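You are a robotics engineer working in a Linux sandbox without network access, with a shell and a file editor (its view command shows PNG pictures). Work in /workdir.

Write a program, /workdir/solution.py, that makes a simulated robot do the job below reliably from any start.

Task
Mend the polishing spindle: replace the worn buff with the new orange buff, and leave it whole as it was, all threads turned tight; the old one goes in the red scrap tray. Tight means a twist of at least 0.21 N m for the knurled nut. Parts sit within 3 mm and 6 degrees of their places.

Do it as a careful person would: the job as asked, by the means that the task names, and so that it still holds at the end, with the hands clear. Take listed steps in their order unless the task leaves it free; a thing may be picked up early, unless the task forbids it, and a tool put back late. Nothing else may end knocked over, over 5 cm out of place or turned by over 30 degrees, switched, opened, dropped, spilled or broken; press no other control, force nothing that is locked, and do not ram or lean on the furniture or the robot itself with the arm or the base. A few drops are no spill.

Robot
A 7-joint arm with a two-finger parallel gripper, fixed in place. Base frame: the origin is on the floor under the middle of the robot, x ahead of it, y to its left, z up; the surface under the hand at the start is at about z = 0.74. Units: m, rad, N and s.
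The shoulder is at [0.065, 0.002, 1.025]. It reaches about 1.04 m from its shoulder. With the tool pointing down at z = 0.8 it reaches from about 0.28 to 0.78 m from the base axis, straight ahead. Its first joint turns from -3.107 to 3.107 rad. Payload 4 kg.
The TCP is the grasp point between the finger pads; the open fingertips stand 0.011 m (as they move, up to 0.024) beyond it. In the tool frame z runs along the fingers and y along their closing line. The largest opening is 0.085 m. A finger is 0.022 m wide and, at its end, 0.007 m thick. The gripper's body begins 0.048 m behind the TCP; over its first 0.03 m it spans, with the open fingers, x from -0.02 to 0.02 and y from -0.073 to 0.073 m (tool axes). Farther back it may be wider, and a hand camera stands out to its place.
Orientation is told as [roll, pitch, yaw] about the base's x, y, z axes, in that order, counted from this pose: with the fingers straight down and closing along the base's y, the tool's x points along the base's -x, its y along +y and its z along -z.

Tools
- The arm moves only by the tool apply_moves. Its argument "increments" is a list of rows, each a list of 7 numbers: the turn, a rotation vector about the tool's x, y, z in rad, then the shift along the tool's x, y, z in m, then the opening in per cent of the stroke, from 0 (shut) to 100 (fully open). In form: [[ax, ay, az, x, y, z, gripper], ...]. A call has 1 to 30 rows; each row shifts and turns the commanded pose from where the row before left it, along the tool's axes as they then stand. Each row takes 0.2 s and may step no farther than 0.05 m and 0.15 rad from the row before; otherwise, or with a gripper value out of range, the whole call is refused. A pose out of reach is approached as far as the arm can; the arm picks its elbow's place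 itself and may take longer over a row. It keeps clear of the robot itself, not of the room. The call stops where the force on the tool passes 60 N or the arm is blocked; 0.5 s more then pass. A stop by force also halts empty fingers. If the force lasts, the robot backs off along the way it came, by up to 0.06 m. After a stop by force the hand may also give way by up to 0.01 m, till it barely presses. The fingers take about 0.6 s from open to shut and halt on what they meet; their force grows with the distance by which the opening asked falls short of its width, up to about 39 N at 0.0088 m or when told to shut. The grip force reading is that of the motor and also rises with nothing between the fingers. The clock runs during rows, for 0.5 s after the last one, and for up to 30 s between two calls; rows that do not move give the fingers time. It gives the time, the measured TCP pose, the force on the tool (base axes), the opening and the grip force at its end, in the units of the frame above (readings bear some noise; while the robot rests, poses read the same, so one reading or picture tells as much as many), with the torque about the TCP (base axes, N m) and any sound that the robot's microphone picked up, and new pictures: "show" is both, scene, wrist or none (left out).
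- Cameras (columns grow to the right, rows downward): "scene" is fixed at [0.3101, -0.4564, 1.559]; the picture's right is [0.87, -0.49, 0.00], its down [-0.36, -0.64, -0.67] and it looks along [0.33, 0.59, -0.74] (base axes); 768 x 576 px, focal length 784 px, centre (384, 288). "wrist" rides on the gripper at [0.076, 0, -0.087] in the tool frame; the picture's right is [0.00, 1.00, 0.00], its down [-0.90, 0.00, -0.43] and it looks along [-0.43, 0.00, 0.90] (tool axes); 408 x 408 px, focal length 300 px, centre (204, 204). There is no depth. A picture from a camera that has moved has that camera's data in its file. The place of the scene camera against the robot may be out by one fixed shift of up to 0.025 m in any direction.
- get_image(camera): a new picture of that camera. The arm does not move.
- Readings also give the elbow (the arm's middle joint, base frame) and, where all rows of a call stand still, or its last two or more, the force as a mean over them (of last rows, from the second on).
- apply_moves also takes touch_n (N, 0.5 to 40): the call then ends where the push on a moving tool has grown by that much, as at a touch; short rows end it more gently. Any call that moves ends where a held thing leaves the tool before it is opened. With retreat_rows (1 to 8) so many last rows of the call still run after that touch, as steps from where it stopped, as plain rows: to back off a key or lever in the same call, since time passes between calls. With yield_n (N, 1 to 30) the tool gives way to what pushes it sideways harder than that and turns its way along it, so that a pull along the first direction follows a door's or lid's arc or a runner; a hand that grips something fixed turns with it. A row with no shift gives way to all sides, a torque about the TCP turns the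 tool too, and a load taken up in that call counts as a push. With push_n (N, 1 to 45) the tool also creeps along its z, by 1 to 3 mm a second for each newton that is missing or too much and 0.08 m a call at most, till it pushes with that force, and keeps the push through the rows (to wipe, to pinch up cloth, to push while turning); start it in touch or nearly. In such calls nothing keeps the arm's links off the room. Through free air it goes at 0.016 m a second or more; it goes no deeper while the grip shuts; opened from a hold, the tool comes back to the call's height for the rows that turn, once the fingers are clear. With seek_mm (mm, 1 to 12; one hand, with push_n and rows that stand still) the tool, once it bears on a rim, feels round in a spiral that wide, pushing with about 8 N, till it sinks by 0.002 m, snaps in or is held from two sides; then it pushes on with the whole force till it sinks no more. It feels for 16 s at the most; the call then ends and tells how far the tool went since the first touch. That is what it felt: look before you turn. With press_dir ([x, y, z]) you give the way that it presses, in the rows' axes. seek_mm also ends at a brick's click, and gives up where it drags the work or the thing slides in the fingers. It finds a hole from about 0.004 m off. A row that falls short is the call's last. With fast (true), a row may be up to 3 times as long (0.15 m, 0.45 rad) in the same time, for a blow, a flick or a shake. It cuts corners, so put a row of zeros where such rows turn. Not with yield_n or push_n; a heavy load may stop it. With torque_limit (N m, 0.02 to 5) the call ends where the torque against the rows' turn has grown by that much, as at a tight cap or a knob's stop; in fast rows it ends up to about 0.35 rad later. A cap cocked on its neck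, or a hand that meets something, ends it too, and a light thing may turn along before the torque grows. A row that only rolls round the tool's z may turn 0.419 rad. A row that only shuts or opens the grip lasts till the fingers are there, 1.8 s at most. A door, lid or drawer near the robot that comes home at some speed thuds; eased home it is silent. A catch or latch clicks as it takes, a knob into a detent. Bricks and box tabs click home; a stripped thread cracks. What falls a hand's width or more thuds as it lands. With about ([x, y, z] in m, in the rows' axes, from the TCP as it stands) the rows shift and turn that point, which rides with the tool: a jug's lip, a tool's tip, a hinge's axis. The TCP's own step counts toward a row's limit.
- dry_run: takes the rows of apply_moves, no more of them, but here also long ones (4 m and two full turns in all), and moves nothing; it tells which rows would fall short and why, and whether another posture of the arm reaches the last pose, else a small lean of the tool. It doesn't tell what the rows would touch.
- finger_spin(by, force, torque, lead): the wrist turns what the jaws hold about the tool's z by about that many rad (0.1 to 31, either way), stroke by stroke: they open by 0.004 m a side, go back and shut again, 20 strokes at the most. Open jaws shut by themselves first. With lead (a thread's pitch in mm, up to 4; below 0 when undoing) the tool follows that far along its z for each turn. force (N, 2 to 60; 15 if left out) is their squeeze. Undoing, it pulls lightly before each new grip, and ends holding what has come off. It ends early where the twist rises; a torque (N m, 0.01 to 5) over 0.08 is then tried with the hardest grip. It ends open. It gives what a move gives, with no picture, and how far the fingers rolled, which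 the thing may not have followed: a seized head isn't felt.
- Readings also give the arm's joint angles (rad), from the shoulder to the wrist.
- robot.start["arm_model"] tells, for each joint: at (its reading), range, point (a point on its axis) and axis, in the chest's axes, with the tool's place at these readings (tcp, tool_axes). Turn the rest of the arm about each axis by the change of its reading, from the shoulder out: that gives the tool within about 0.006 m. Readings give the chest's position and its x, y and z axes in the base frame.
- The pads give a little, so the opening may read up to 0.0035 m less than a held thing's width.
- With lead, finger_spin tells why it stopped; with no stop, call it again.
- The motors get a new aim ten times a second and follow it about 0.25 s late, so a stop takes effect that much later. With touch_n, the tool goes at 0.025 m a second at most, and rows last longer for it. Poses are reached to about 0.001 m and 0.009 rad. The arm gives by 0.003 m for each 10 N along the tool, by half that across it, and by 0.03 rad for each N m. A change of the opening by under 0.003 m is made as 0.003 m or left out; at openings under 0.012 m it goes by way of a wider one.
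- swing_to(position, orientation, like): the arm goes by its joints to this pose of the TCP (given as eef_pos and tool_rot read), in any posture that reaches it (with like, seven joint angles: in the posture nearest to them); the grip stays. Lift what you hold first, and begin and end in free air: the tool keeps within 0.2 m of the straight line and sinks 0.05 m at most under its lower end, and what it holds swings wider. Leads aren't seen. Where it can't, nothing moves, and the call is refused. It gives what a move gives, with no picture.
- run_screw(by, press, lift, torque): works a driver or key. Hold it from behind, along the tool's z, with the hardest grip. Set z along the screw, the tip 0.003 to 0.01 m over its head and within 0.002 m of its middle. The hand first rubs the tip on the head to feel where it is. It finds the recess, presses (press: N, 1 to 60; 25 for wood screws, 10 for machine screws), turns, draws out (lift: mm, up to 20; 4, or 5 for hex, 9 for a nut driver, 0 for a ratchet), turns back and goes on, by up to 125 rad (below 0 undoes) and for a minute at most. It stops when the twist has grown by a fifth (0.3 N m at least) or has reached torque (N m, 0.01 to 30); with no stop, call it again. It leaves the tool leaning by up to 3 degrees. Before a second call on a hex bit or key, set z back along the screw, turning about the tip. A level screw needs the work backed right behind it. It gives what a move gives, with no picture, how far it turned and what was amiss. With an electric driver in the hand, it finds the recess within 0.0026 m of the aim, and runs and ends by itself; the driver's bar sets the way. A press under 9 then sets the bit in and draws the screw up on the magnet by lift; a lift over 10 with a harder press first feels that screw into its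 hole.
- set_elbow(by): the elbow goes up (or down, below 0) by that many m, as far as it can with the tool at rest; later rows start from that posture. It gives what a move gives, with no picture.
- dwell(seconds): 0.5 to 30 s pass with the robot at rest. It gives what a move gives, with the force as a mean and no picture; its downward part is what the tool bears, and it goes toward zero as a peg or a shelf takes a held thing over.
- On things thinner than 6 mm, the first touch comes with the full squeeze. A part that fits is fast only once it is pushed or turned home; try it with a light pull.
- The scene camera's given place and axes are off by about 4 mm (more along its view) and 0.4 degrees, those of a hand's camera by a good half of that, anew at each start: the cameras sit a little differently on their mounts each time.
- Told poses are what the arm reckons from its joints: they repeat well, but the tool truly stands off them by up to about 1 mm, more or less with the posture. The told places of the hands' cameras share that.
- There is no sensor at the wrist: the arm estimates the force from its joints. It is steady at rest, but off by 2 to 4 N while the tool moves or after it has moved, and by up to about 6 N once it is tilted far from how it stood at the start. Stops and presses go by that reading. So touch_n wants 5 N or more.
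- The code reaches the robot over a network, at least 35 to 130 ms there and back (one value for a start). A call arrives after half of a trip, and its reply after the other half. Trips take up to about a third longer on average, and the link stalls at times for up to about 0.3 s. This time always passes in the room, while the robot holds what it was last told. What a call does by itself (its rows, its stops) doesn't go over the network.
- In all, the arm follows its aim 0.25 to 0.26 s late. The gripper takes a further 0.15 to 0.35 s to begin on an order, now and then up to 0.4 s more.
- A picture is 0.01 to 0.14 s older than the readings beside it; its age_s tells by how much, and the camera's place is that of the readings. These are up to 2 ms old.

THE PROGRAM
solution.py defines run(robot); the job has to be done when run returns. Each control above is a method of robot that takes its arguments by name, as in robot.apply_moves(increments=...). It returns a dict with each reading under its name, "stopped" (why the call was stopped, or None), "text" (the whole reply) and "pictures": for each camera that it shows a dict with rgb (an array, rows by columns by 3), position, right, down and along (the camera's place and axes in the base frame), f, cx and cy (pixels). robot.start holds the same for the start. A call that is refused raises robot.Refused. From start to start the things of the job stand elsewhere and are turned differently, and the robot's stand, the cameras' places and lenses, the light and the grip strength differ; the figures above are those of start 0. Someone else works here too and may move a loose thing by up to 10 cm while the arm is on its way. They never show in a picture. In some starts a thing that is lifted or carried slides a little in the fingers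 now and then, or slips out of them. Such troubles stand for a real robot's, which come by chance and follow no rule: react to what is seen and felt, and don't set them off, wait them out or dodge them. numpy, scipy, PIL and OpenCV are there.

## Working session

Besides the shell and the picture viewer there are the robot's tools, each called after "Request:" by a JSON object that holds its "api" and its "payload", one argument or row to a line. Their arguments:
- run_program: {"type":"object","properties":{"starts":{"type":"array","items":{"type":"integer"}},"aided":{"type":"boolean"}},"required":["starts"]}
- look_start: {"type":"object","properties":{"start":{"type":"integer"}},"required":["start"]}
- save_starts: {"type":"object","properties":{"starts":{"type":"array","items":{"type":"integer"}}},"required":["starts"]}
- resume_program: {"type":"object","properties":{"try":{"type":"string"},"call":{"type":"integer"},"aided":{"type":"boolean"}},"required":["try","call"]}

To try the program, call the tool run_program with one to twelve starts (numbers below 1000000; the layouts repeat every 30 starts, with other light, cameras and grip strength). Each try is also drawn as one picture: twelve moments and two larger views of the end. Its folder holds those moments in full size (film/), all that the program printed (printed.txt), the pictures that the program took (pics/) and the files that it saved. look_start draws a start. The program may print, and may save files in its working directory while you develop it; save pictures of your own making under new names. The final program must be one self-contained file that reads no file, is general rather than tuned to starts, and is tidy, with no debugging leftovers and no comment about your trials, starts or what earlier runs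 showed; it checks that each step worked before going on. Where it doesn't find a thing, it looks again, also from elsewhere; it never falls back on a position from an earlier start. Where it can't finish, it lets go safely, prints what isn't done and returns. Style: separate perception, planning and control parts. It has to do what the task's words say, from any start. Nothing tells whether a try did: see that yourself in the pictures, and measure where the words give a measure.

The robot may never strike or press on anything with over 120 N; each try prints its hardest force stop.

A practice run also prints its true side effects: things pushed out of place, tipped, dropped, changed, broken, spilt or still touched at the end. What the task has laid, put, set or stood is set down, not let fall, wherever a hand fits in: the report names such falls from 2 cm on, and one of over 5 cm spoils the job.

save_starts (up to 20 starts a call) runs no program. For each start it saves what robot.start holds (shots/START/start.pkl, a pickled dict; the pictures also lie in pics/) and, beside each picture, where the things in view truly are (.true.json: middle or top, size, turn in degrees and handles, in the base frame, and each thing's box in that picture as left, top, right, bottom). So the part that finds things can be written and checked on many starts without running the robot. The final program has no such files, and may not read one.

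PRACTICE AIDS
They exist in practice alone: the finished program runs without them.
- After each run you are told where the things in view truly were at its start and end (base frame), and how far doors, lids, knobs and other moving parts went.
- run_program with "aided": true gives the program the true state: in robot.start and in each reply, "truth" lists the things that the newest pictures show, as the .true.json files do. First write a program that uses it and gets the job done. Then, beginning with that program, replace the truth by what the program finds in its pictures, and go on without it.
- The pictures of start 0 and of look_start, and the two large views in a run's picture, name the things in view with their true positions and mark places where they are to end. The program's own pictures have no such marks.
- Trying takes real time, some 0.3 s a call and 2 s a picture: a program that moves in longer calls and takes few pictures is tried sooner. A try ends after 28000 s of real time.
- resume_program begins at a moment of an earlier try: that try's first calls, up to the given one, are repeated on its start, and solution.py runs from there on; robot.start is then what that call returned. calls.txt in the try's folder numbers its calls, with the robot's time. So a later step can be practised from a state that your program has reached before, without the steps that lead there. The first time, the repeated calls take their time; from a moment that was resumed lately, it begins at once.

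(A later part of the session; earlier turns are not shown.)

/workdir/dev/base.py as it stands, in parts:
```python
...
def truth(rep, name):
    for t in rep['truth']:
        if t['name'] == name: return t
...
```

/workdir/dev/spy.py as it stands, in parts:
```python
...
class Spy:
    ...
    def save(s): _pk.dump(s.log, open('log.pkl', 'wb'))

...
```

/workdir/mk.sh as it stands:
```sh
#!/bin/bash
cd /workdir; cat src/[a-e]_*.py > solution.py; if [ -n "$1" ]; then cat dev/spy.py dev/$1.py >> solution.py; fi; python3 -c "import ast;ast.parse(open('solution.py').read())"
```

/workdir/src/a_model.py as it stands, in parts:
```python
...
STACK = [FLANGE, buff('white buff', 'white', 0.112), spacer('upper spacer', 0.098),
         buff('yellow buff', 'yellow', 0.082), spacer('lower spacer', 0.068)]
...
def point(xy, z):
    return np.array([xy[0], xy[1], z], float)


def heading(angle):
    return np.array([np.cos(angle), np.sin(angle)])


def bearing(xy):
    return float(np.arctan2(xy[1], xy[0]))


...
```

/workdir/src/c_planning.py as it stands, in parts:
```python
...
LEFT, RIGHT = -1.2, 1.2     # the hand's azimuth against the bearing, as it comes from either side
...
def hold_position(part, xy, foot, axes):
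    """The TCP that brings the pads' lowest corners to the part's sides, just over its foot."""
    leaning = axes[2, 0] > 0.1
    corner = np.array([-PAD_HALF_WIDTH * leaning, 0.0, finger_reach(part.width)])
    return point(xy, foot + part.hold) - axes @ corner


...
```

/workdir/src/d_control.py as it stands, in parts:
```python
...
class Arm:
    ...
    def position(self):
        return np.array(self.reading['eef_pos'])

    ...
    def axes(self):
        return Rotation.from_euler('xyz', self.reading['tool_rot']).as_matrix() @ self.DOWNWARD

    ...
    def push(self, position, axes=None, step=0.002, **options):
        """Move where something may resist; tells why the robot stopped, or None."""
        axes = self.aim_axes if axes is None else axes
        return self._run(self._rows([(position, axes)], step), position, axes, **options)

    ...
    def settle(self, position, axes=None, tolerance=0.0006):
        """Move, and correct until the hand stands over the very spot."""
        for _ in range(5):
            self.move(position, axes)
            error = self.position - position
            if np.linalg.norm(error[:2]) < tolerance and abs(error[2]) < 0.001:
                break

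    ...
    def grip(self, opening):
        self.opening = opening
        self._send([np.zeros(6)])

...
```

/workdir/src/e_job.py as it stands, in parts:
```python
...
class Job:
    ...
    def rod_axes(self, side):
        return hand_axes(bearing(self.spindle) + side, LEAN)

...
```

```bash
cd /workdir; tail -12 runs/008_start0/printed.txt | cut -c1-250; echo ----; cat runs/009_start0/printed.txt | cut -c1-250 | head -40; echo; sed -n 120,126p runs/015_start0/calls.txt | cut -c1-200
```

```text
===== spacer
##  go [0.5925 0.0664 0.9472] err [-36.  103.9   7. ] [-0.527 -0.166 -0.19 ] | t: 377.6 | p: [0.5565, 0.1703, 0.9542] | r: [-0.052, 1.251, 1.702] | F: [0.4, -0.3, -0.2] | torque: [0.0, -0.16, -0.13] | gap: 0.0423 | force: 0.0 | q: [1.237, 1.337, 1.21
##  go [0.5925 0.0664 0.8352] err [-23.8  44.9  24. ] [-0.529 -0.167 -0.19 ] | t: 382.7 | p: [0.5687, 0.1113, 0.8592] | r: [-0.056, 1.253, 1.698] | F: [0.7, -1.2, 0.2] | torque: [0.03, -0.11, 0.14] | gap: 0.0423 | force: 0.0 | q: [1.199, 1.457, 1.161
## grip 0 | t: 384.0 | p: [0.5691, 0.1119, 0.8588] | r: [-0.056, 1.253, 1.698] | F: [1.0, -2.1, 0.5] | torque: [0.2, -0.08, 0.1] | gap: 0.0 | force: 31.6 | q: [1.199, 1.457, 1.161, 1.225, 0.002, 1.335, -1.876] | stops so far: 8, the hardest at 82 N
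##  go [0.5925 0.0664 0.9472] err [-35.7 103.4   7.2] [-0.529 -0.168 -0.189] | t: 389.1 | p: [0.5568, 0.1698, 0.9544] | r: [-0.057, 1.253, 1.698] | F: [1.3, -2.3, 0.1] | torque: [0.21, -0.11, -0.17] | gap: 0.0 | force: 31.3 | q: [1.234, 1.332, 1.204,
##  go [0.4525 0.0164 0.9472] err [-42.8 130.7   3. ] [-0.53  -0.172 -0.186] | t: 390.5 | p: [0.4097, 0.1471, 0.9502] | r: [-0.065, 1.255, 1.695] | F: [1.2, -0.7, -0.2] | torque: [0.17, -0.05, -0.1] | gap: 0.0 | force: 31.5 | q: [1.597, 1.25, 1.241, 
##  go [0.4525 0.0164 0.7752] err [-24.6  41.7  27.8] [-0.53  -0.169 -0.19 ] | t: 392.2 | p: [0.4279, 0.0581, 0.803] | r: [-0.058, 1.255, 1.697] | F: [2.4, -0.8, 0.2] | torque: [0.16, -0.1, -0.11] | gap: 0.0 | force: 31.4 | q: [1.477, 1.489, 1.084, 1
##  go [0.4525 0.0164 0.7632] err [-22.7  36.2  30.3] [-0.53  -0.169 -0.19 ] | t: 394.1 | p: [0.4298, 0.0526, 0.7935] | r: [-0.058, 1.255, 1.697] | F: [1.5, -1.9, 1.4] | torque: [0.13, 0.0, -0.11] | gap: 0.0 | force: 31.3 | q: [1.466, 1.506, 1.073, 1
## grip 49.41176470588234 | t: 395.3 | p: [0.4298, 0.0525, 0.7935] | r: [-0.058, 1.255, 1.697] | F: [1.5, -1.9, 1.2] | torque: [0.11, 0.0, -0.1] | gap: 0.042 | force: 0.1 | q: [1.466, 1.506, 1.073, 1.754, -0.106, 1.019, -1.991] | stops so far: 8, the
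##  go [0.4525 0.0164 0.8172] err [-28.2  64.7  22.4] [-0.526 -0.169 -0.188] | t: 396.3 | p: [0.4243, 0.0811, 0.8396] | r: [-0.061, 1.251, 1.696] | F: [0.6, -1.6, 0.4] | torque: [0.13, -0.1, -0.02] | gap: 0.042 | force: 0.1 | q: [1.51, 1.419, 1.124, 
[('new orange buff', [0.593, -0.147, 0.748], 0), ('yellow buff', [0.595, 0.06, 0.83], 0), ('white buff', [0.595, 0.06, 0.86], 0), ('steel flange', [0.426, 0.28, 0.746], 0), ('knurled nut', [0.446, 0.13, 0.746], 0), ('red tip cap', [0.446, 0.211, 0.74
##  go [0.4525 0.0164 0.9472] err [-42.7 130.9   2.7] [-0.529 -0.168 -0.189] | t: 397.8 | p: [0.4098, 0.1473, 0.9499] | r: [-0.057, 1.253, 1.698] | F: [1.0, -0.6, -1.7] | torque: [-0.17, -0.15, -0.01] | gap: 0.042 | force: 0.0 | q: [1.592, 1.246, 1.2
----
##  go [0.5932 0.0645 0.8768] err [ 0.3 -0.6 -0.5] [0.002 0.001 0.   ] | t: 326.4 | p: [0.5935, 0.0639, 0.8763] | r: [0.0, 0.698, 1.942] | F: [0.7, 0.7, -0.2] | gap: 0.0684 | force: 0.1
## grip 70.58823529411764 | t: 327.5 | p: [0.5935, 0.0639, 0.8763] | r: [0.0, 0.698, 1.942] | F: [0.5, 0.7, -0.3] | gap: 0.0603 | force: 0.0
## grip 59.999999999999986 | t: 328.5 | p: [0.5935, 0.0639, 0.8763] | r: [0.0, 0.698, 1.942] | F: [0.5, 0.2, -0.4] | gap: 0.0516 | force: 0.0
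##  go [0.5932 0.0645 0.8808] err [-0.2 -0.9 -0.5] [0.002 0.001 0.   ] | t: 329.7 | p: [0.593, 0.0636, 0.8803] | r: [0.0, 0.698, 1.942] | F: [1.1, -1.8, 0.3] | gap: 0.0516 | force: 0.0
##  go [0.5932 0.0645 0.8888] err [-0.2 -0.5 -0.9] [0.002 0.001 0.   ] | t: 331.2 | p: [0.593, 0.064, 0.8879] | r: [0.0, 0.698, 1.942] | F: [1.3, -1.2, -1.5] | gap: 0.0516 | force: 0.0
##  go [0.5932 0.0645 0.8768] err [-0.   0.3 -0.8] [0.002 0.001 0.   ] | t: 333.2 | p: [0.5932, 0.0648, 0.876] | r: [0.0, 0.698, 1.942] | F: [1.8, 0.0, 0.7] | gap: 0.0516 | force: 0.0
## grip 70.58823529411764 | t: 334.3 | p: [0.5932, 0.0648, 0.8759] | r: [0.0, 0.698, 1.942] | F: [1.8, 0.0, 0.7] | gap: 0.0603 | force: 0.0
## grip 58.82352941176471 | t: 335.5 | p: [0.5931, 0.0648, 0.8762] | r: [0.0, 0.698, 1.942] | F: [1.0, -0.2, 1.2] | gap: 0.0508 | force: 0.7
##  go [0.5932 0.0645 0.8808] err [ 0.1 -0.6 -0.3] [0.002 0.001 0.   ] | t: 336.7 | p: [0.5933, 0.0639, 0.8805] | r: [0.0, 0.698, 1.942] | F: [1.0, -1.0, -0.5] | gap: 0.0508 | force: 1.0
##  go [0.5932 0.0645 0.8888] err [ 0.1 -0.6 -0.6] [ 0.002  0.001 -0.001] | t: 338.2 | p: [0.5933, 0.0639, 0.8882] | r: [0.0, 0.698, 1.941] | F: [1.8, 0.7, 0.4] | gap: 0.0508 | force: 0.6
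##  go [0.5932 0.0645 0.8768] err [ 0.1 -0.5 -0.5] [0.002 0.001 0.   ] | t: 340.2 | p: [0.5933, 0.064, 0.8763] | r: [0.0, 0.698, 1.942] | F: [1.6, -1.3, 1.5] | gap: 0.0508 | force: 0.8
## grip 70.58823529411764 | t: 341.3 | p: [0.5933, 0.064, 0.8763] | r: [0.0, 0.698, 1.942] | F: [1.7, -1.1, 0.9] | gap: 0.0597 | force: 0.2
## grip 57.647058823529406 | t: 342.5 | p: [0.5931, 0.0641, 0.8766] | r: [0.0, 0.698, 1.941] | F: [0.7, -1.3, 1.4] | gap: 0.0493 | force: 1.4
##  go [0.5932 0.0645 0.8808] err [-0.3 -0.4 -0.8] [0.002 0.001 0.   ] | t: 343.7 | p: [0.5929, 0.0641, 0.88] | r: [0.0, 0.698, 1.942] | F: [1.4, 0.8, -0.8] | gap: 0.0493 | force: 1.2
##  go [0.5932 0.0645 0.8888] err [-0.4 -0.4 -1. ] [ 0.002  0.001 -0.001] | t: 345.2 | p: [0.5928, 0.0641, 0.8878] | r: [0.0, 0.698, 1.941] | F: [1.8, -0.4, 1.2] | gap: 0.0493 | force: 1.4
##  go [0.5932 0.0645 0.8768] err [-0.2 -0.1 -0.2] [ 0.002  0.001 -0.001] | t: 347.2 | p: [0.593, 0.0644, 0.8766] | r: [0.0, 0.698, 1.941] | F: [-1.2, -1.0, 2.8] | gap: 0.0493 | force: 1.4
## grip 70.58823529411764 | t: 348.3 | p: [0.593, 0.0643, 0.8754] | r: [0.0, 0.698, 1.942] | F: [1.5, -0.3, 1.2] | gap: 0.06 | force: 0.2
## grip 56.470588235294116 | t: 349.5 | p: [0.5929, 0.0643, 0.8769] | r: [0.002, 0.698, 1.942] | F: [1.5, -0.1, 2.4] | gap: 0.0487 | force: 1.7
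##  go [0.5932 0.0645 0.8808] err [-0.2 -0.5 -0.9] [ 0.001  0.002 -0.001] | t: 350.7 | p: [0.593, 0.064, 0.8799] | r: [0.002, 0.698, 1.942] | F: [2.4, 0.1, 0.2] | gap: 0.0487 | force: 1.5
##  go [0.5932 0.0645 0.8888] err [-0.3 -0.6 -0.6] [ 0.002  0.001 -0.001] | t: 352.2 | p: [0.5929, 0.0639, 0.8882] | r: [0.0, 0.698, 1.941] | F: [1.5, -0.8, 0.6] | gap: 0.0487 | force: 1.7
##  go [0.5932 0.0645 0.8768] err [-0.2 -0.5 -0.3] [-0.    -0.    -0.001] | t: 354.2 | p: [0.593, 0.064, 0.8765] | r: [0.0, 0.7, 1.941] | F: [1.0, -0.8, 3.8] | gap: 0.0487 | force: 1.8
## grip 70.58823529411764 | t: 355.3 | p: [0.5929, 0.064, 0.8753] | r: [0.002, 0.7, 1.943] | F: [2.0, 0.1, 2.0] | gap: 0.0609 | force: 0.0
## grip 54.11764705882353 | t: 356.5 | p: [0.5928, 0.0642, 0.8771] | r: [0.0, 0.7, 1.941] | F: [0.8, -1.5, 1.2] | gap: 0.0467 | force: 3.5
##  go [0.5932 0.0645 0.8808] err [-0.3 -0.2 -3. ] [ 0.003  0.004 -0.   ] | t: 357.7 | p: [0.5929, 0.0643, 0.8778] | r: [0.004, 0.696, 1.944] | F: [-0.8, -0.5, -5.3] | gap: 0.0464 | force: 2.8
##  go [0.5932 0.0645 0.8888] err [-0.4 -0.4 -8. ] [ 0.002  0.001 -0.001] | t: 358.8 | p: [0.5928, 0.0641, 0.8808] | r: [0.0, 0.698, 1.941] | F: [0.5, -1.7, -1.0] | gap: 0.0467 | force: 2.4 | stopped in row 1: the held thing left the tool; the comman
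##  go [0.5932 0.0645 0.8768] err [-0.5 -0.5  0.5] [-0.    -0.    -0.001] | t: 359.9 | p: [0.5927, 0.064, 0.8773] | r: [0.0, 0.7, 1.941] | F: [0.0, -0.9, 3.4] | gap: 0.0467 | force: 3.6

120 225.1 s apply_moves
121 226.6 s apply_moves
122 227.5 s apply_moves
123 228.7 s apply_moves
124 229.8 s apply_moves
```

```bash
cd /workdir; cat > dev/t2.py <<'E'
def run(robot):
    spy = Spy(robot); j = Job(spy); arm = j.arm
    j.eye.shift = np.array([-0.0002, 0.0001, -0.0049]); j.eye.mat_tint = np.array([-0.142, -0.2455])
    j.axis = {1.2: np.array([0.5954, 0.0593]), 0.0: np.array([0.5957, 0.06]), -1.2: np.array([0.5955, 0.0605])}; j.spindle = j.axis[0.0]
    part = STACK[1]; axes = j.rod_axes(LEFT); arm.opening = part.open
    P = hold_position(part, j.axis[LEFT], part.seat, axes)
    def st():
        t = spy.truth['white buff']; return '[%.0f b%.0f t%d f%.1f Fz%.0f%s]' % ((arm.position[2] - P[2]) * 1e3, (t['centre'][2] - 0.86) * 1e3, t['tilt'], arm.reading['finger_force'], arm.reading['contact_force'][2], ' LEFT' if arm.reading['stopped'] else '')
    for w, step, off in ((0.0485, 0.01, (0, 0)), (0.0485, 0.003, (0, 0)), (0.0485, 0.003, (1.5, 0)), (0.0485, 0.003, (0, 1.5)), (0.0495, 0.01, (0, 0)), (0.0495, 0.003, (1.5, 0)), (0.0495, 0.003, (0, 1.5)), (0.0478, 0.003, (0, 0)), (0.047, 0.003, (0, 0)), (0.044, 0.003, (0, 0)), (0.040, 0.003, (0, 0))):
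        arm.grip(part.open); arm.settle(P, axes); arm.grip(w); out = [st()]
        d = (off[0] * heading(bearing(j.spindle) + LEFT) + off[1] * axes[:2, 1]) * 1e-3
        for h in (0.012, 0.024, 0.036):
            s = arm.push(P + point(d, h), step=step, touch_n=None) if False else arm.push(P + point(d, h), step=step, show='wrist' if h > 0.03 else 'none')
            out.append(st())
            if s or arm.reading['contact_force'][2] < -15: break
        arm.push(P, step=0.004); out.append(st())
        print(w, step, off, 'gap', arm.gap, *out)
    spy.save()
E
./mk.sh t2
```

```text
(no output)
```

Request:
{"api": "resume_program", "payload": {
  "try": "015_start0",
  "call": 122,
  "aided": true
}}

```text
start 0: the program ran to its end; ended at 314 s after 71 calls; force stops 0; side effects: buff white is still touched; picture: runs/016_start0/film.png
truly, at the start (base frame, m): new orange buff middle [0.593, -0.147, 0.748], turned 118.0 degrees; yellow buff middle [0.595, 0.06, 0.83], turned -90.0 degrees; white buff middle [0.595, 0.06, 0.86], turned -90.0 degrees; steel flange middle [0.595, 0.06, 0.874], turned -90.0 degrees; knurled nut middle [0.595, 0.06, 0.887], turned -90.0 degrees; red tip cap middle [0.595, 0.06, 0.905], turned -90.0 degrees; worn buff middle [0.595, 0.06, 0.8], turned -90.0 degrees; red scrap tray top [0.655, 0.28, 0.744], turned -90.0 degrees
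truly, at the end (base frame, m): new orange buff middle [0.593, -0.147, 0.748], turned 118.0 degrees; yellow buff middle [0.595, 0.06, 0.83], turned -89.0 degrees; white buff middle [0.595, 0.06, 0.861], turned -78.0 degrees; steel flange middle [0.503, 0.254, 0.746], turned -68.0 degrees; knurled nut middle [0.431, 0.151, 0.746], turned -133.0 degrees; red tip cap middle [0.495, 0.182, 0.749], turned -75.0 degrees; worn buff middle [0.595, 0.06, 0.8], turned -89.0 degrees; scrap tray middle [0.655, 0.28, 0.754], turned -90.0 degrees; leaflet middle [0.848, -0.055, 0.873], turned -87.0 degrees
0.0485 0.01 (0, 0) gap 0.0493 [0 b0 t1 f1.5 Fz3] [4 b2 t1 f0.9 Fz-0 LEFT] [1 b0 t0 f1.1 Fz4]
0.0485 0.003 (0, 0) gap 0.0487 [0 b0 t1 f1.6 Fz3] [5 b3 t1 f1.3 Fz-1 LEFT] [1 b0 t0 f1.9 Fz4]
0.0485 0.003 (1.5, 0) gap 0.0493 [1 b0 t0 f1.2 Fz1] [1 b0 t0 f0.8 Fz-0 LEFT] [0 b0 t0 f1.5 Fz2]
0.0485 0.003 (0, 1.5) gap 0.0493 [0 b0 t0 f4.3 Fz3] [12 b12 t0 f3.3 Fz-5] [25 b24 t0 f3.8 Fz-5] [37 b36 t0 f4.0 Fz-1] [13 b0 t0 f0.0 Fz-0 LEFT]
0.0495 0.01 (0, 0) gap 0.0505 [0 b0 t0 f1.3 Fz2] [11 b1 t3 f0.6 Fz0] [25 b0 t0 f0.0 Fz1] [36 b0 t0 f0.1 Fz1] [8 b0 t7 f3.7 Fz16]
0.0495 0.003 (1.5, 0) gap 0.0505 [1 b0 t0 f1.2 Fz2] [12 b1 t3 f1.3 Fz-2] [24 b0 t0 f0.2 Fz-2] [36 b0 t0 f0.0 Fz-0] [8 b0 t7 f3.3 Fz17]
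0.0495 0.003 (0, 1.5) gap 0.0505 [0 b0 t0 f1.3 Fz1 LEFT] [12 b9 t2 f0.4 Fz0] [24 b0 t0 f0.0 Fz-0] [36 b0 t0 f0.0 Fz0] [7 b0 t8 f3.9 Fz16]
0.0478 0.003 (0, 0) gap 0.0481 [0 b0 t0 f1.5 Fz3] [0 b0 t0 f1.7 Fz0 LEFT] [0 b0 t0 f1.6 Fz3]
0.047 0.003 (0, 0) gap 0.0476 [0 b0 t0 f1.5 Fz3] [7 b7 t0 f0.5 Fz-1 LEFT] [1 b1 t0 f1.2 Fz3]
0.044 0.003 (0, 0) gap 0.0444 [-0 b0 t0 f3.5 Fz2] [9 b4 t1 f3.4 Fz-11] [24 b0 t0 f0.1 Fz1 LEFT] [20 b0 t0 f0.1 Fz0 LEFT]
0.04 0.003 (0, 0) gap 0.0435 [-0 b0 t0 f14.2 Fz1] [2 b0 t0 f13.1 Fz-28] [2 b1 t1 f14.4 Fz-4]
```

```bash
cd /workdir && ls . src dev runs && cat mk.sh && cat src/a_model.py src/b_perception.py
```

```text
.:
dev
mk.sh
pics
runs
shots
solution.py
src
start0

dev:
base.py
col.py
crop.py
geo.py
kin.py
m0.png
m1.png
m2.png
m3.png
m4.png
mont.py
o1.py
o2.py
off.py
spy.py
t1.py
t2.py
t_collect.py
top.py
v.png
z0.png
z1.png

runs:
003_start0
004_start3
005_start0
006_start0
007_start0
008_start0
009_start0
010_start0
011_start0
012_start0
013_start0
014_start1
014_start12
014_start13
014_start14
014_start15
014_start2
014_start22
014_start26
014_start28
014_start5
014_start7
014_start8
015_start0
016_start0

src:
a_model.py
b_perception.py
c_planning.py
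d_control.py
e_job.py
#!/bin/bash
cd /workdir; cat src/[a-e]_*.py > solution.py; if [ -n "$1" ]; then cat dev/spy.py dev/$1.py >> solution.py; fi; python3 -c "import ast;ast.parse(open('solution.py').read())"
"""Replace the worn buff of the polishing spindle.

The cap is pulled off, the nut is undone and the stack is laid out on the mat. The worn buff goes
in the scrap tray, and the stack is rebuilt on the new buff. Parts are handled with the hand
leaning, so that the rod passes the palm and the hand camera looks straight down at the part.

Sections: the job and the hand, perception, planning, control, the steps of the job.
Units are m, rad and N, in the base frame.
"""
from dataclasses import dataclass

import cv2
import numpy as np
from scipy.spatial.transform import Rotation

# ------------------------------------------------------------------ the job and the hand

TABLE = 0.74
ROD_TOP = TABLE + 0.162
SPINDLE_TOP = TABLE + 0.174
UP = np.array([0.0, 0.0, 1.0])

STROKE = 0.085          # largest opening of the fingers
PAD_HALF_WIDTH = 0.011
LEAN = 0.70             # of the hand from the upright, while it handles a part
CRUISE = SPINDLE_TOP + 0.05
PITCH = 0.0015
THREAD = 0.009          # how far the nut travels from tight to free


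PLATE_SIZE, PLATE_TOP = (0.14, 0.15), TABLE + 0.008
TRAY_SIZE, TRAY_RIM, TRAY_FLOOR = (0.108, 0.128), TABLE + 0.028, TABLE + 0.004


@dataclass(frozen=True)
class Part:
    """A round part of the spindle. Heights count from its foot."""
    name: str
    colour: str
    radius: float
    rim: float              # height of the upper edge of its widest circle
    seat: float             # z of its foot on the spindle
    width: float            # between the fingers
    hold: float = 0.002     # height that the fingers reach down to
    soft: bool = False

    @property
    def open(self):
        return self.width + 0.016

    @property
    def shut(self):
        """A buff is held lightly, or its hole would close on the rod."""
        return self.width - 0.0035 if self.soft else 0.0


def buff(name, colour, seat):
    return Part(name, colour, 0.026, 0.016, TABLE + seat, 0.052, soft=True)


def spacer(name, seat):
    return Part(name, 'black', 0.013, 0.014, TABLE + seat, 0.026)


CAP = Part('tip cap', 'red', 0.010, 0.014, TABLE + 0.155, 0.020)
NUT = Part('knurled nut', 'brass', 0.015, 0.012, TABLE + 0.141, 0.030)
FLANGE = Part('steel flange', 'steel', 0.019, 0.004, TABLE + 0.128, 0.022, hold=0.006)
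STACK = [FLANGE, buff('white buff', 'white', 0.112), spacer('upper spacer', 0.098),
         buff('yellow buff', 'yellow', 0.082), spacer('lower spacer', 0.068)]
WORN_BUFF = buff('worn buff', 'brown', 0.052)
NEW_BUFF = buff('new buff', 'orange', 0.052)


class Trouble(Exception):
    """A step did not work and cannot be put right."""


class Slipped(Exception):
    """The part is not, or no longer, properly in the fingers."""


def point(xy, z):
    return np.array([xy[0], xy[1], z], float)


def heading(angle):
    return np.array([np.cos(angle), np.sin(angle)])


def bearing(xy):
    return float(np.arctan2(xy[1], xy[0]))


def hand_axes(azimuth, lean):
    """Tool axes with the fingers leaning towards an azimuth, the camera on that side."""
    return Rotation.from_euler('yz', [-lean, azimuth]).as_matrix() @ np.diag([1.0, -1.0, -1.0])


def finger_reach(opening):
    """How far the fingertips stand beyond the TCP: they swing on links."""
    return np.sqrt(0.0572 ** 2 - (opening / 2 - 0.005) ** 2) - 0.033


# ------------------------------------------------------------------ perception

CELL = 0.002
GRID = np.stack(np.meshgrid(np.arange(0.15, 1.05, CELL), np.arange(-0.65, 0.65, CELL),
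                            indexing='ij'), axis=-1)


def lifted(xy, z):
    return np.concatenate([xy, np.full(xy.shape[:-1] + (1,), z)], axis=-1)


class View:
    """A picture of the hand camera, with its pixels sorted by colour against the mat's."""

    def __init__(self, picture, tcp, tool_axes, gap, camera_shift, mat_tint=None):
        self.axes = np.array([picture['right'], picture['down'], picture['along']])
        self.origin = np.array(picture['position']) + camera_shift @ self.axes
        self.focal, self.centre = picture['f'], np.array([picture['cx'], picture['cy']]) - 0.5
        self.rgb = cv2.GaussianBlur(np.asarray(picture['rgb'], np.float32), (0, 0), 0.7)
        self.open = self._not_hand(tcp, tool_axes, gap)
        logs = np.log(cv2.GaussianBlur(self.rgb, (0, 0), 0.8) + 4)
        tint = logs[..., [0, 2]] - logs[..., [1]]
        self.mat_tint = self._mat_tint(tint, logs[..., 1], mat_tint)
        self.colours = self._sort_colours(tint - self.mat_tint, logs[..., 1])

    def _not_hand(self, tcp, tool_axes, gap):
        rows, columns = np.indices(self.rgb.shape[:2])
        rays = np.dstack([columns - self.centre[0], rows - self.centre[1],
                          np.full(rows.shape, self.focal)]) @ self.axes @ tool_axes
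        eye = (self.origin - tcp) @ tool_axes
        hidden = np.zeros(rows.shape, bool)
        for x in np.linspace(-PAD_HALF_WIDTH, PAD_HALF_WIDTH, 7):
            hit = eye + rays * ((x - eye[0]) / np.minimum(rays[..., :1], -1e-6))
            finger = (hit[..., 2] < finger_reach(gap) + 0.004) & (abs(hit[..., 1]) > gap / 2 - 0.002)
            hidden |= finger | (hit[..., 2] < -0.048)
        return ~hidden

    def _mat_tint(self, tint, light, known):
        """The commonest tint on the bench, or the one nearest to a known tint."""
        if known is None:
            bench = lifted(GRID[(abs(GRID - [0.55, 0.0]) < [0.2, 0.3]).all(axis=-1)][::9], TABLE)
            usable = (self.open & (light > np.log(50))).astype(np.float32)
            samples = self.sample(tint, bench)[self.sample(usable, bench) > 0.9]
            known = np.median(samples, axis=0)
        near = self.open & (np.linalg.norm(tint - known, axis=-1) < 0.08)
        return np.median(tint[near], axis=0) if near.sum() > 2000 else known

    def _sort_colours(self, tint, light):
        warm, blue = tint[..., 0], tint[..., 1]
        mat = self.open & (np.hypot(warm, blue) < 0.10)
        light = light - (np.median(light[mat]) if mat.any() else np.log(120))
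        plain = np.hypot(warm - 0.21, blue - 0.12) < 0.14
        glare = self.rgb[..., 1] > 215
        golden = (warm > 0.05) & (warm < 0.62) & (blue < -0.12)
        masks = {
            'mat': mat,
            'blue': np.hypot(warm + 0.03, blue - 0.22) < 0.12,
            'red': (warm > 0.62) & (blue > -0.25) & (light > -1.6),
            'orange': (warm > 0.54) & (blue < -0.3),
            'yellow': golden & (blue < -0.45),
            'brass': golden | (glare & ~mat),
            'steel': plain | (glare & ~mat),
            'white': (plain & (light > -0.2)) | (glare & ~mat),
            'black': plain & (light < 0.0),
            'brown': (warm > 0.25) & (warm < 0.95) & (blue > -0.6) & (light < -0.45),
        }
        masks['ground'] = masks['mat'] | masks['blue']
        masks['open'] = self.open
        return {name: (mask & self.open).astype(np.float32) for name, mask in masks.items()}

    def sample(self, image, points):
        """The image's values where these points appear; zero outside the picture."""
        local = (points - self.origin) @ self.axes.T
        pixels = self.centre + self.focal * local[..., :2] / np.maximum(local[..., 2:], 1e-3)
        flat = np.clip(pixels, -10, 5000).astype(np.float32).reshape(-1, points.shape[-2], 2)
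        values = cv2.remap(image, flat, None, cv2.INTER_LINEAR)
        return values.reshape(points.shape[:-1] + image.shape[2:])

    def plan(self, colour, z):
        """A colour's mask, laid on the grid at a height."""
        return self.sample(self.colours[colour], lifted(GRID, z))

    def pixel_size(self, position):
        return np.linalg.norm(position - self.origin) / self.focal


def ring_mean(plan, inner, outer):
    span = np.arange(-int(outer / CELL), int(outer / CELL) + 1) * CELL
    distance = np.hypot(*np.meshgrid(span, span))
    kernel = ((distance >= inner) & (distance <= outer)).astype(np.float32)
    return cv2.filter2D(plan, -1, kernel / kernel.sum(), borderType=cv2.BORDER_CONSTANT)


def find_rectangle(views, colour, size, z):
    """The middle of a rectangle of this colour and size that stands on the mat, or None."""
    best, least = None, 0.03
    for view in views:
        mask = cv2.morphologyEx((view.plan(colour, z) > 0.5).astype(np.uint8), cv2.MORPH_OPEN,
                                np.ones((3, 3), np.uint8))
        mat = view.plan('mat', z)
        for outline in cv2.findContours(mask, cv2.RETR_EXTERNAL, cv2.CHAIN_APPROX_SIMPLE)[0]:
            (column, row), sides, angle = cv2.minAreaRect(outline)
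            misfit = np.abs(np.sort(sides) * CELL - size).sum()
            if misfit < least:
                corners = cv2.boxPoints(((column, row), (sides[0] + 12, sides[1] + 12), angle))
                border = cv2.polylines(np.zeros_like(mask), [corners.astype(np.int32)], True, 1)
                if mat[border > 0].mean() > 0.4:
                    best, least = GRID[0, 0] + CELL * np.array([row, column]), misfit
    return best


def find_discs(view, part, foot=TABLE, on_ground=True):
    """(score, xy) of the patches that have the part's colour and about its size."""
    z = foot + 0.7 * part.rim
    own = view.plan(part.colour, z)
    around = view.plan('ground', z) if on_ground else view.plan('open', z) - own
    blur = 0.002 + 2.5 * (view.origin[2] - z) / view.focal
    band = part.radius + blur, part.radius + blur + 0.005
    seen = np.maximum(ring_mean(view.plan('open', z), *band), 0.5)
    score = ring_mean(own, 0.5 * part.radius, part.radius - 0.001) * ring_mean(around, *band) / seen
    found = []
    while score.max() > 0.4 and len(found) < 5:
        cell = np.unravel_index(score.argmax(), score.shape)
        found.append((float(score[cell]), GRID[cell]))
        score[np.linalg.norm(GRID - GRID[cell], axis=-1) < 2 * part.radius] = 0
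    return found


def fit_circle(view, guess, z, radius, reach, squeeze=np.eye(2)):
    """Fit a level circle to the picture's edges, within reach of a guess.

    Gives its middle, its radius and the share of its visible length that lies on an edge.
    """
    normals = heading(np.linspace(0, 2 * np.pi, 90, endpoint=False)).T @ squeeze
    pixel = view.pixel_size(point(guess, z))

    def contrast(centres, radii):
        inner, outer = (lifted(centres + (radii + side) * normals, z) for side in (-pixel, pixel))
        seen = view.sample(view.colours['open'], outer) > 0.9
        step = view.sample(view.rgb, outer) - view.sample(view.rgb, inner)
        return np.linalg.norm(step, axis=-1) * seen, seen

    span = np.arange(-reach, reach + 1e-9, pixel)
    centres = guess + np.stack(np.meshgrid(span, span), axis=-1).reshape(-1, 1, 2)
    radii = radius * np.array([0.96, 0.98, 1.0, 1.02])
    strength, seen = contrast(centres, radii[:, None, None, None])
    score = np.sqrt(np.minimum(strength, 60)).sum(axis=-1) / np.maximum(seen.sum(axis=-1), 20)
    size, place = np.unravel_index(score.argmax(), score.shape)
    centre, radius = centres[place, 0], radii[size]

    offsets = np.linspace(-2.5, 2.5, 41) * pixel
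    for _ in range(2):
        strength, seen = contrast(centre, radius + offsets[:, None, None])
        peak = strength.argmax(axis=0)
        edge = seen.all(axis=0) & (strength.max(axis=0) > 8) & (peak > 0) & (peak < 40)
        if edge.sum() < 10:
            return centre, radius, 0.0
        design = np.column_stack([normals, np.ones(len(normals))])[edge]
        found, weight = offsets[peak[edge]], np.ones(edge.sum())
        for _ in range(8):
            step = np.linalg.solve((design.T * weight) @ design + 0.05 * np.eye(3),
                                   (design.T * weight) @ found)
            misfit = (found - design @ step) / pixel
            weight = 1 / (1 + (misfit / 0.4) ** 2)
        centre, radius = centre + step[:2], radius + step[2]
    return centre, radius, (abs(misfit) < 0.7).sum() / max(seen.all(axis=0).sum(), 15)


def measure_part(view, part, guess, foot, reach=0.004, squeeze=np.eye(2)):
    """The exact place of an upright part that is seen from above near a guess, or None."""
    z = foot + part.rim
    centre, radius, support = fit_circle(view, guess, z, part.radius, reach, squeeze)
    face = lifted(centre + 0.72 * part.radius * heading(np.linspace(0, 2 * np.pi, 40)).T, z)
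    seen = view.sample(view.colours['open'], face).sum()
    share = view.sample(view.colours[part.colour], face).sum() / max(seen, 5)
    if support > 0.45 and share > 0.6 and abs(radius - part.radius) < 0.0006 + 0.06 * part.radius:
        return centre
    return None


def camera_error(sights, z):
    """How far the camera is off its told place, and where each posture of the arm finds a point.

    sights maps postures to their (view, xy) sightings of the point. The camera's error turns
    with the hand and the point does not, which sets the two apart.
    """
    count = len(sights)
    design, seen = [np.hstack([0.03 * np.eye(3), np.zeros((3, 2 * count))])], [np.zeros(3)]
    for index, sightings in enumerate(sights.values()):
        for view, xy in sightings:
            ray = point(xy, z) - view.origin
            slide = view.axes[:, :2] - np.outer(view.axes[:, 2], ray[:2] / ray[2])
            design.append(np.hstack([-slide.T, np.eye(2, 2 * count, 2 * index)]))
            seen.append(xy)
    solution = np.linalg.lstsq(np.vstack(design), np.concatenate(seen), rcond=None)[0]
    return solution[:3], dict(zip(sights, solution[3:].reshape(count, 2)))


class Eye:
    """The hand camera, with what has been learned about it."""

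    def __init__(self, arm):
        self.arm = arm
        self.shift = np.zeros(3)
        self.mat_tint = None

    def look(self):
        arm = self.arm
        picture = arm.robot.get_image(camera='wrist')['pictures']['wrist']
        view = View(picture, arm.position, arm.axes, arm.gap, self.shift, self.mat_tint)
        self.mat_tint = view.mat_tint
        return view
```

```bash
cd /workdir && cat src/c_planning.py src/d_control.py
```

```text
# ------------------------------------------------------------------ planning

LEFT, RIGHT = -1.2, 1.2     # the hand's azimuth against the bearing, as it comes from either side
SHOULDER = np.array([0.06, 0.0, 1.025])
UPPER_ARM, FOREARM, HAND_LENGTH = 0.421, 0.314, 0.31


def hold_position(part, xy, foot, axes):
    """The TCP that brings the pads' lowest corners to the part's sides, just over its foot."""
    leaning = axes[2, 0] > 0.1
    corner = np.array([-PAD_HALF_WIDTH * leaning, 0.0, finger_reach(part.width)])
    return point(xy, foot + part.hold) - axes @ corner


def arm_margin(position, axes):
    """How well the arm takes a pose, as a length: short of its reach, with the wrist bent."""
    span = position - HAND_LENGTH * axes[:, 2] - SHOULDER
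    length = np.linalg.norm(span)
    margin = min(length - 0.27, 0.725 - length)
    if margin > 0:
        bend = np.arccos((length ** 2 + FOREARM ** 2 - UPPER_ARM ** 2) / (2 * length * FOREARM))
        slope = np.arcsin(span[2] / length) - bend
        forearm = point(np.cos(slope) * heading(bearing(span)), np.sin(slope))
        margin = min(margin, 0.1 * (np.arccos(forearm @ axes[:, 2]) - 0.2))
    return margin


def spindle_clearance(position, axes, opening, spindle):
    """The least distance between the hand and the spindle, both taken as rounded shapes."""
    side = opening / 2
    balls = np.array([(0, sign * y, z, r) for sign in (-1, 1) for y, z, r in
                      ((side + 0.004, 0.01, 0.012), (side + 0.012, -0.025, 0.02),
                       (0.045, -0.06, 0.028))]
                     + [(0, 0, -z, 0.055) for z in (0.11, 0.16, 0.21, 0.26, 0.31)]
                     + [(0.076, 0, -0.09, 0.035)])
    centres = position + balls[:, :3] @ axes.T
    distance = np.linalg.norm(centres[:, :2] - spindle, axis=1)
    return min((np.hypot(np.maximum(distance - radius, 0), np.maximum(centres[:, 2] - top, 0))
                - balls[:, 3]).min() for radius, top in ((0.027, SPINDLE_TOP), (0.042, TABLE + 0.03)))


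class Bench:
    """Which places of the mat are free, and how the hand can get at them."""

    def __init__(self, views, spindle):
        self.spindle = spindle
        seen_free = np.max([view.plan('mat', TABLE) for view in views], axis=0) > 0.5
        self.free = cv2.medianBlur(seen_free.astype(np.uint8), 3)

    def mark(self, xy, radius, free):
        self.free[np.linalg.norm(GRID - xy, axis=-1) < radius] = free

    def _room(self):
        return cv2.distanceTransform(self.free, cv2.DIST_L2, 5) * CELL

    def _margin(self, part, xy, foot, axes):
        position = hold_position(part, xy, foot, axes)
        return min(arm_margin(position, axes), arm_margin(point(position, CRUISE), axes),
                   spindle_clearance(position, axes, part.open, self.spindle))

    def free_spot(self, part, lean):
        """The nearest place to the spindle where the part can be laid down and taken up again."""
        room = self._room()[::4, ::4]
        for spare in (0.045, 0.03):
            spots = GRID[::4, ::4][room > part.radius + spare]
            nearby = self.spindle + [-0.1, 0.12]
            for xy in spots[np.argsort(np.linalg.norm(spots - nearby, axis=1))]:
                poses = [hand_axes(bearing(xy) + LEFT, angle) for angle in (lean, LEAN)]
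                if all(self._margin(part, xy, TABLE, axes) > 0.025 for axes in poses):
                    return xy
        raise Trouble(f'there is no room on the mat for the {part.name}')

    def approach(self, part, xy, foot):
        """The azimuth, against the bearing, that gives arm and fingers most room at a part."""
        self.mark(xy, part.radius + 0.014, True)
        room = self._room()

        def merit(side):
            axes = hand_axes(bearing(xy) + side, LEAN)
            tips = [xy + sign * (part.open / 2 + 0.006) * axes[:2, 1] - back * axes[:2, 2]
                    for sign in (-1, 1) for back in (0.0, 0.02)]
            cells = np.clip(np.round((tips - GRID[0, 0]) / CELL), 0, np.array(room.shape) - 1)
            finger_room = room[tuple(cells.astype(int).T)].min()
            return (3 * min(self._margin(part, xy, foot, axes), 0.025) + min(finger_room, 0.022)
                    - 0.002 * abs(abs(side) - RIGHT) - 0.001 * (side > 0))

        return max(np.arange(-1.6, 1.61, 0.1), key=merit)


def route(position, axes, goal, goal_axes):
    """Waypoints that pass over the spindle. The hand changes sides standing nearly upright."""
    waypoints = []
    if position[2] < CRUISE - 0.005:
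        waypoints.append((point(position, CRUISE), axes))

    def side(at, tool):
        return np.sin(bearing(tool[:2, 0]) - bearing(at))

    if side(position, axes) * side(goal, goal_axes) < -0.02:
        middle = (position[:2] + goal[:2]) / 2
        radius = np.clip(np.linalg.norm(middle), 0.45, 0.62)
        waypoints.append((point(radius * heading(bearing(middle)), CRUISE + 0.02),
                          hand_axes(bearing(middle), 0.1)))
    if goal[2] < CRUISE - 0.005:
        waypoints.append((point(goal, CRUISE), goal_axes))
    return waypoints + [(goal, goal_axes)]


# ------------------------------------------------------------------ control

class Arm:
    """Moves in the base frame, on top of the robot's rows in tool axes."""

    DOWNWARD = np.diag([-1.0, 1.0, -1.0])   # the tool's axes at zero roll, pitch and yaw

    def __init__(self, robot):
        self.robot = robot
        self.reading = robot.start
        self.opening = STROKE
        self.aim, self.aim_axes = self.position, self.axes

    @property
    def position(self):
        return np.array(self.reading['eef_pos'])

    @property
    def axes(self):
        return Rotation.from_euler('xyz', self.reading['tool_rot']).as_matrix() @ self.DOWNWARD

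    @property
    def gap(self):
        return self.reading['finger_gap']

    @property
    def holds(self):
        """Whether the fingers press on something, and not on each other."""
        return self.reading['finger_force'] > 0.4 and self.gap > 0.014

    def heard(self, sound):
        return sound in self.reading['text']

    def _send(self, rows, **options):
        per_cent = float(np.clip(100 * self.opening / STROKE, 0, 100))
        increments = [[*map(float, row), per_cent] for row in rows]
        self.reading = self.robot.apply_moves(increments=increments, **{'show': 'none', **options})
        return self.reading['stopped']

    def _rows(self, waypoints, step, turn_step=0.14):
        rows, position, axes = [], self.aim, self.aim_axes
        for goal, goal_axes in waypoints:
            turn = Rotation.from_matrix(axes.T @ goal_axes).as_rotvec()
            shift = goal - position
            count = int(max(np.linalg.norm(shift) / step, np.linalg.norm(turn) / turn_step)) + 1
            for _ in range(count):
                rows.append([*(turn / count), *(axes.T @ shift / count)])
                axes = axes @ Rotation.from_rotvec(turn / count).as_matrix()
            position = goal
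        return rows

    def _run(self, rows, goal, goal_axes, **options):
        for first in range(0, len(rows), 30):
            stopped = self._send(rows[first:first + 30], **options)
            if stopped:
                self.aim, self.aim_axes = self.position, self.axes
                return stopped
        self.aim, self.aim_axes = goal, goal_axes
        return None

    def push(self, position, axes=None, step=0.002, **options):
        """Move where something may resist; tells why the robot stopped, or None."""
        axes = self.aim_axes if axes is None else axes
        return self._run(self._rows([(position, axes)], step), position, axes, **options)

    def roll(self, angle, step=0.3, **options):
        """Turn the upright hand, anticlockwise as seen from above; tells why it stopped."""
        count = int(abs(angle) / step) + 1
        axes = self.aim_axes @ Rotation.from_euler('z', -angle).as_matrix()
        return self._run([[0, 0, -angle / count, 0, 0, 0]] * count, self.aim, axes, **options)

    def move(self, position, axes=None, step=0.04):
        """Move through free air."""
        axes = self.aim_axes if axes is None else axes
        for _ in range(3):
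            stopped = self.push(position, axes, step)
            if not stopped:
                break
            if 'left the tool' not in stopped:
                raise Trouble(f'the arm was stopped: {stopped}')
            if not self.holds:
                raise Slipped()
        # The rows count from the robot's own aim, which is only known through the readings.
        error = Rotation.from_matrix(axes.T @ self.axes).as_rotvec()
        self.aim = position + 0.6 * (self.position - position)
        self.aim_axes = axes @ Rotation.from_rotvec(0.6 * error).as_matrix()
        if np.linalg.norm(self.position - position) > 0.02:
            raise Trouble(f'the arm does not reach {np.round(position, 3)}')

    def settle(self, position, axes=None, tolerance=0.0006):
        """Move, and correct until the hand stands over the very spot."""
        for _ in range(5):
            self.move(position, axes)
            error = self.position - position
            if np.linalg.norm(error[:2]) < tolerance and abs(error[2]) < 0.001:
                break

    def lower(self, position, touch=7):
        """Go down until something is felt; tells how far above the goal that was."""
        for _ in range(8):
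            before = self.position[2]
            stopped = self.push(position, step=0.004, touch_n=touch)
            short = self.position[2] - position[2]
            if stopped and 'left the tool' in stopped and not self.holds:
                raise Slipped()
            if not stopped or short < 0.003 or before - self.position[2] < 0.002:
                break
        return short

    def grip(self, opening):
        self.opening = opening
        self._send([np.zeros(6)])

    def swing(self, position, axes):
        """Go by the joints to a pose, with the elbow up and the wrist in mid range."""
        angles = Rotation.from_matrix(axes @ self.DOWNWARD.T).as_euler('xyz')
        like = [bearing(position), 0.2, 0.0, 1.4, 0.0, 1.4, 0.0]
        try:
            self.reading = self.robot.swing_to(
                position=position.tolist(), orientation=angles.tolist(), like=like)
        except self.robot.Refused:
            return False
        self.aim, self.aim_axes = self.position, self.axes
        return not self.reading['stopped']
```

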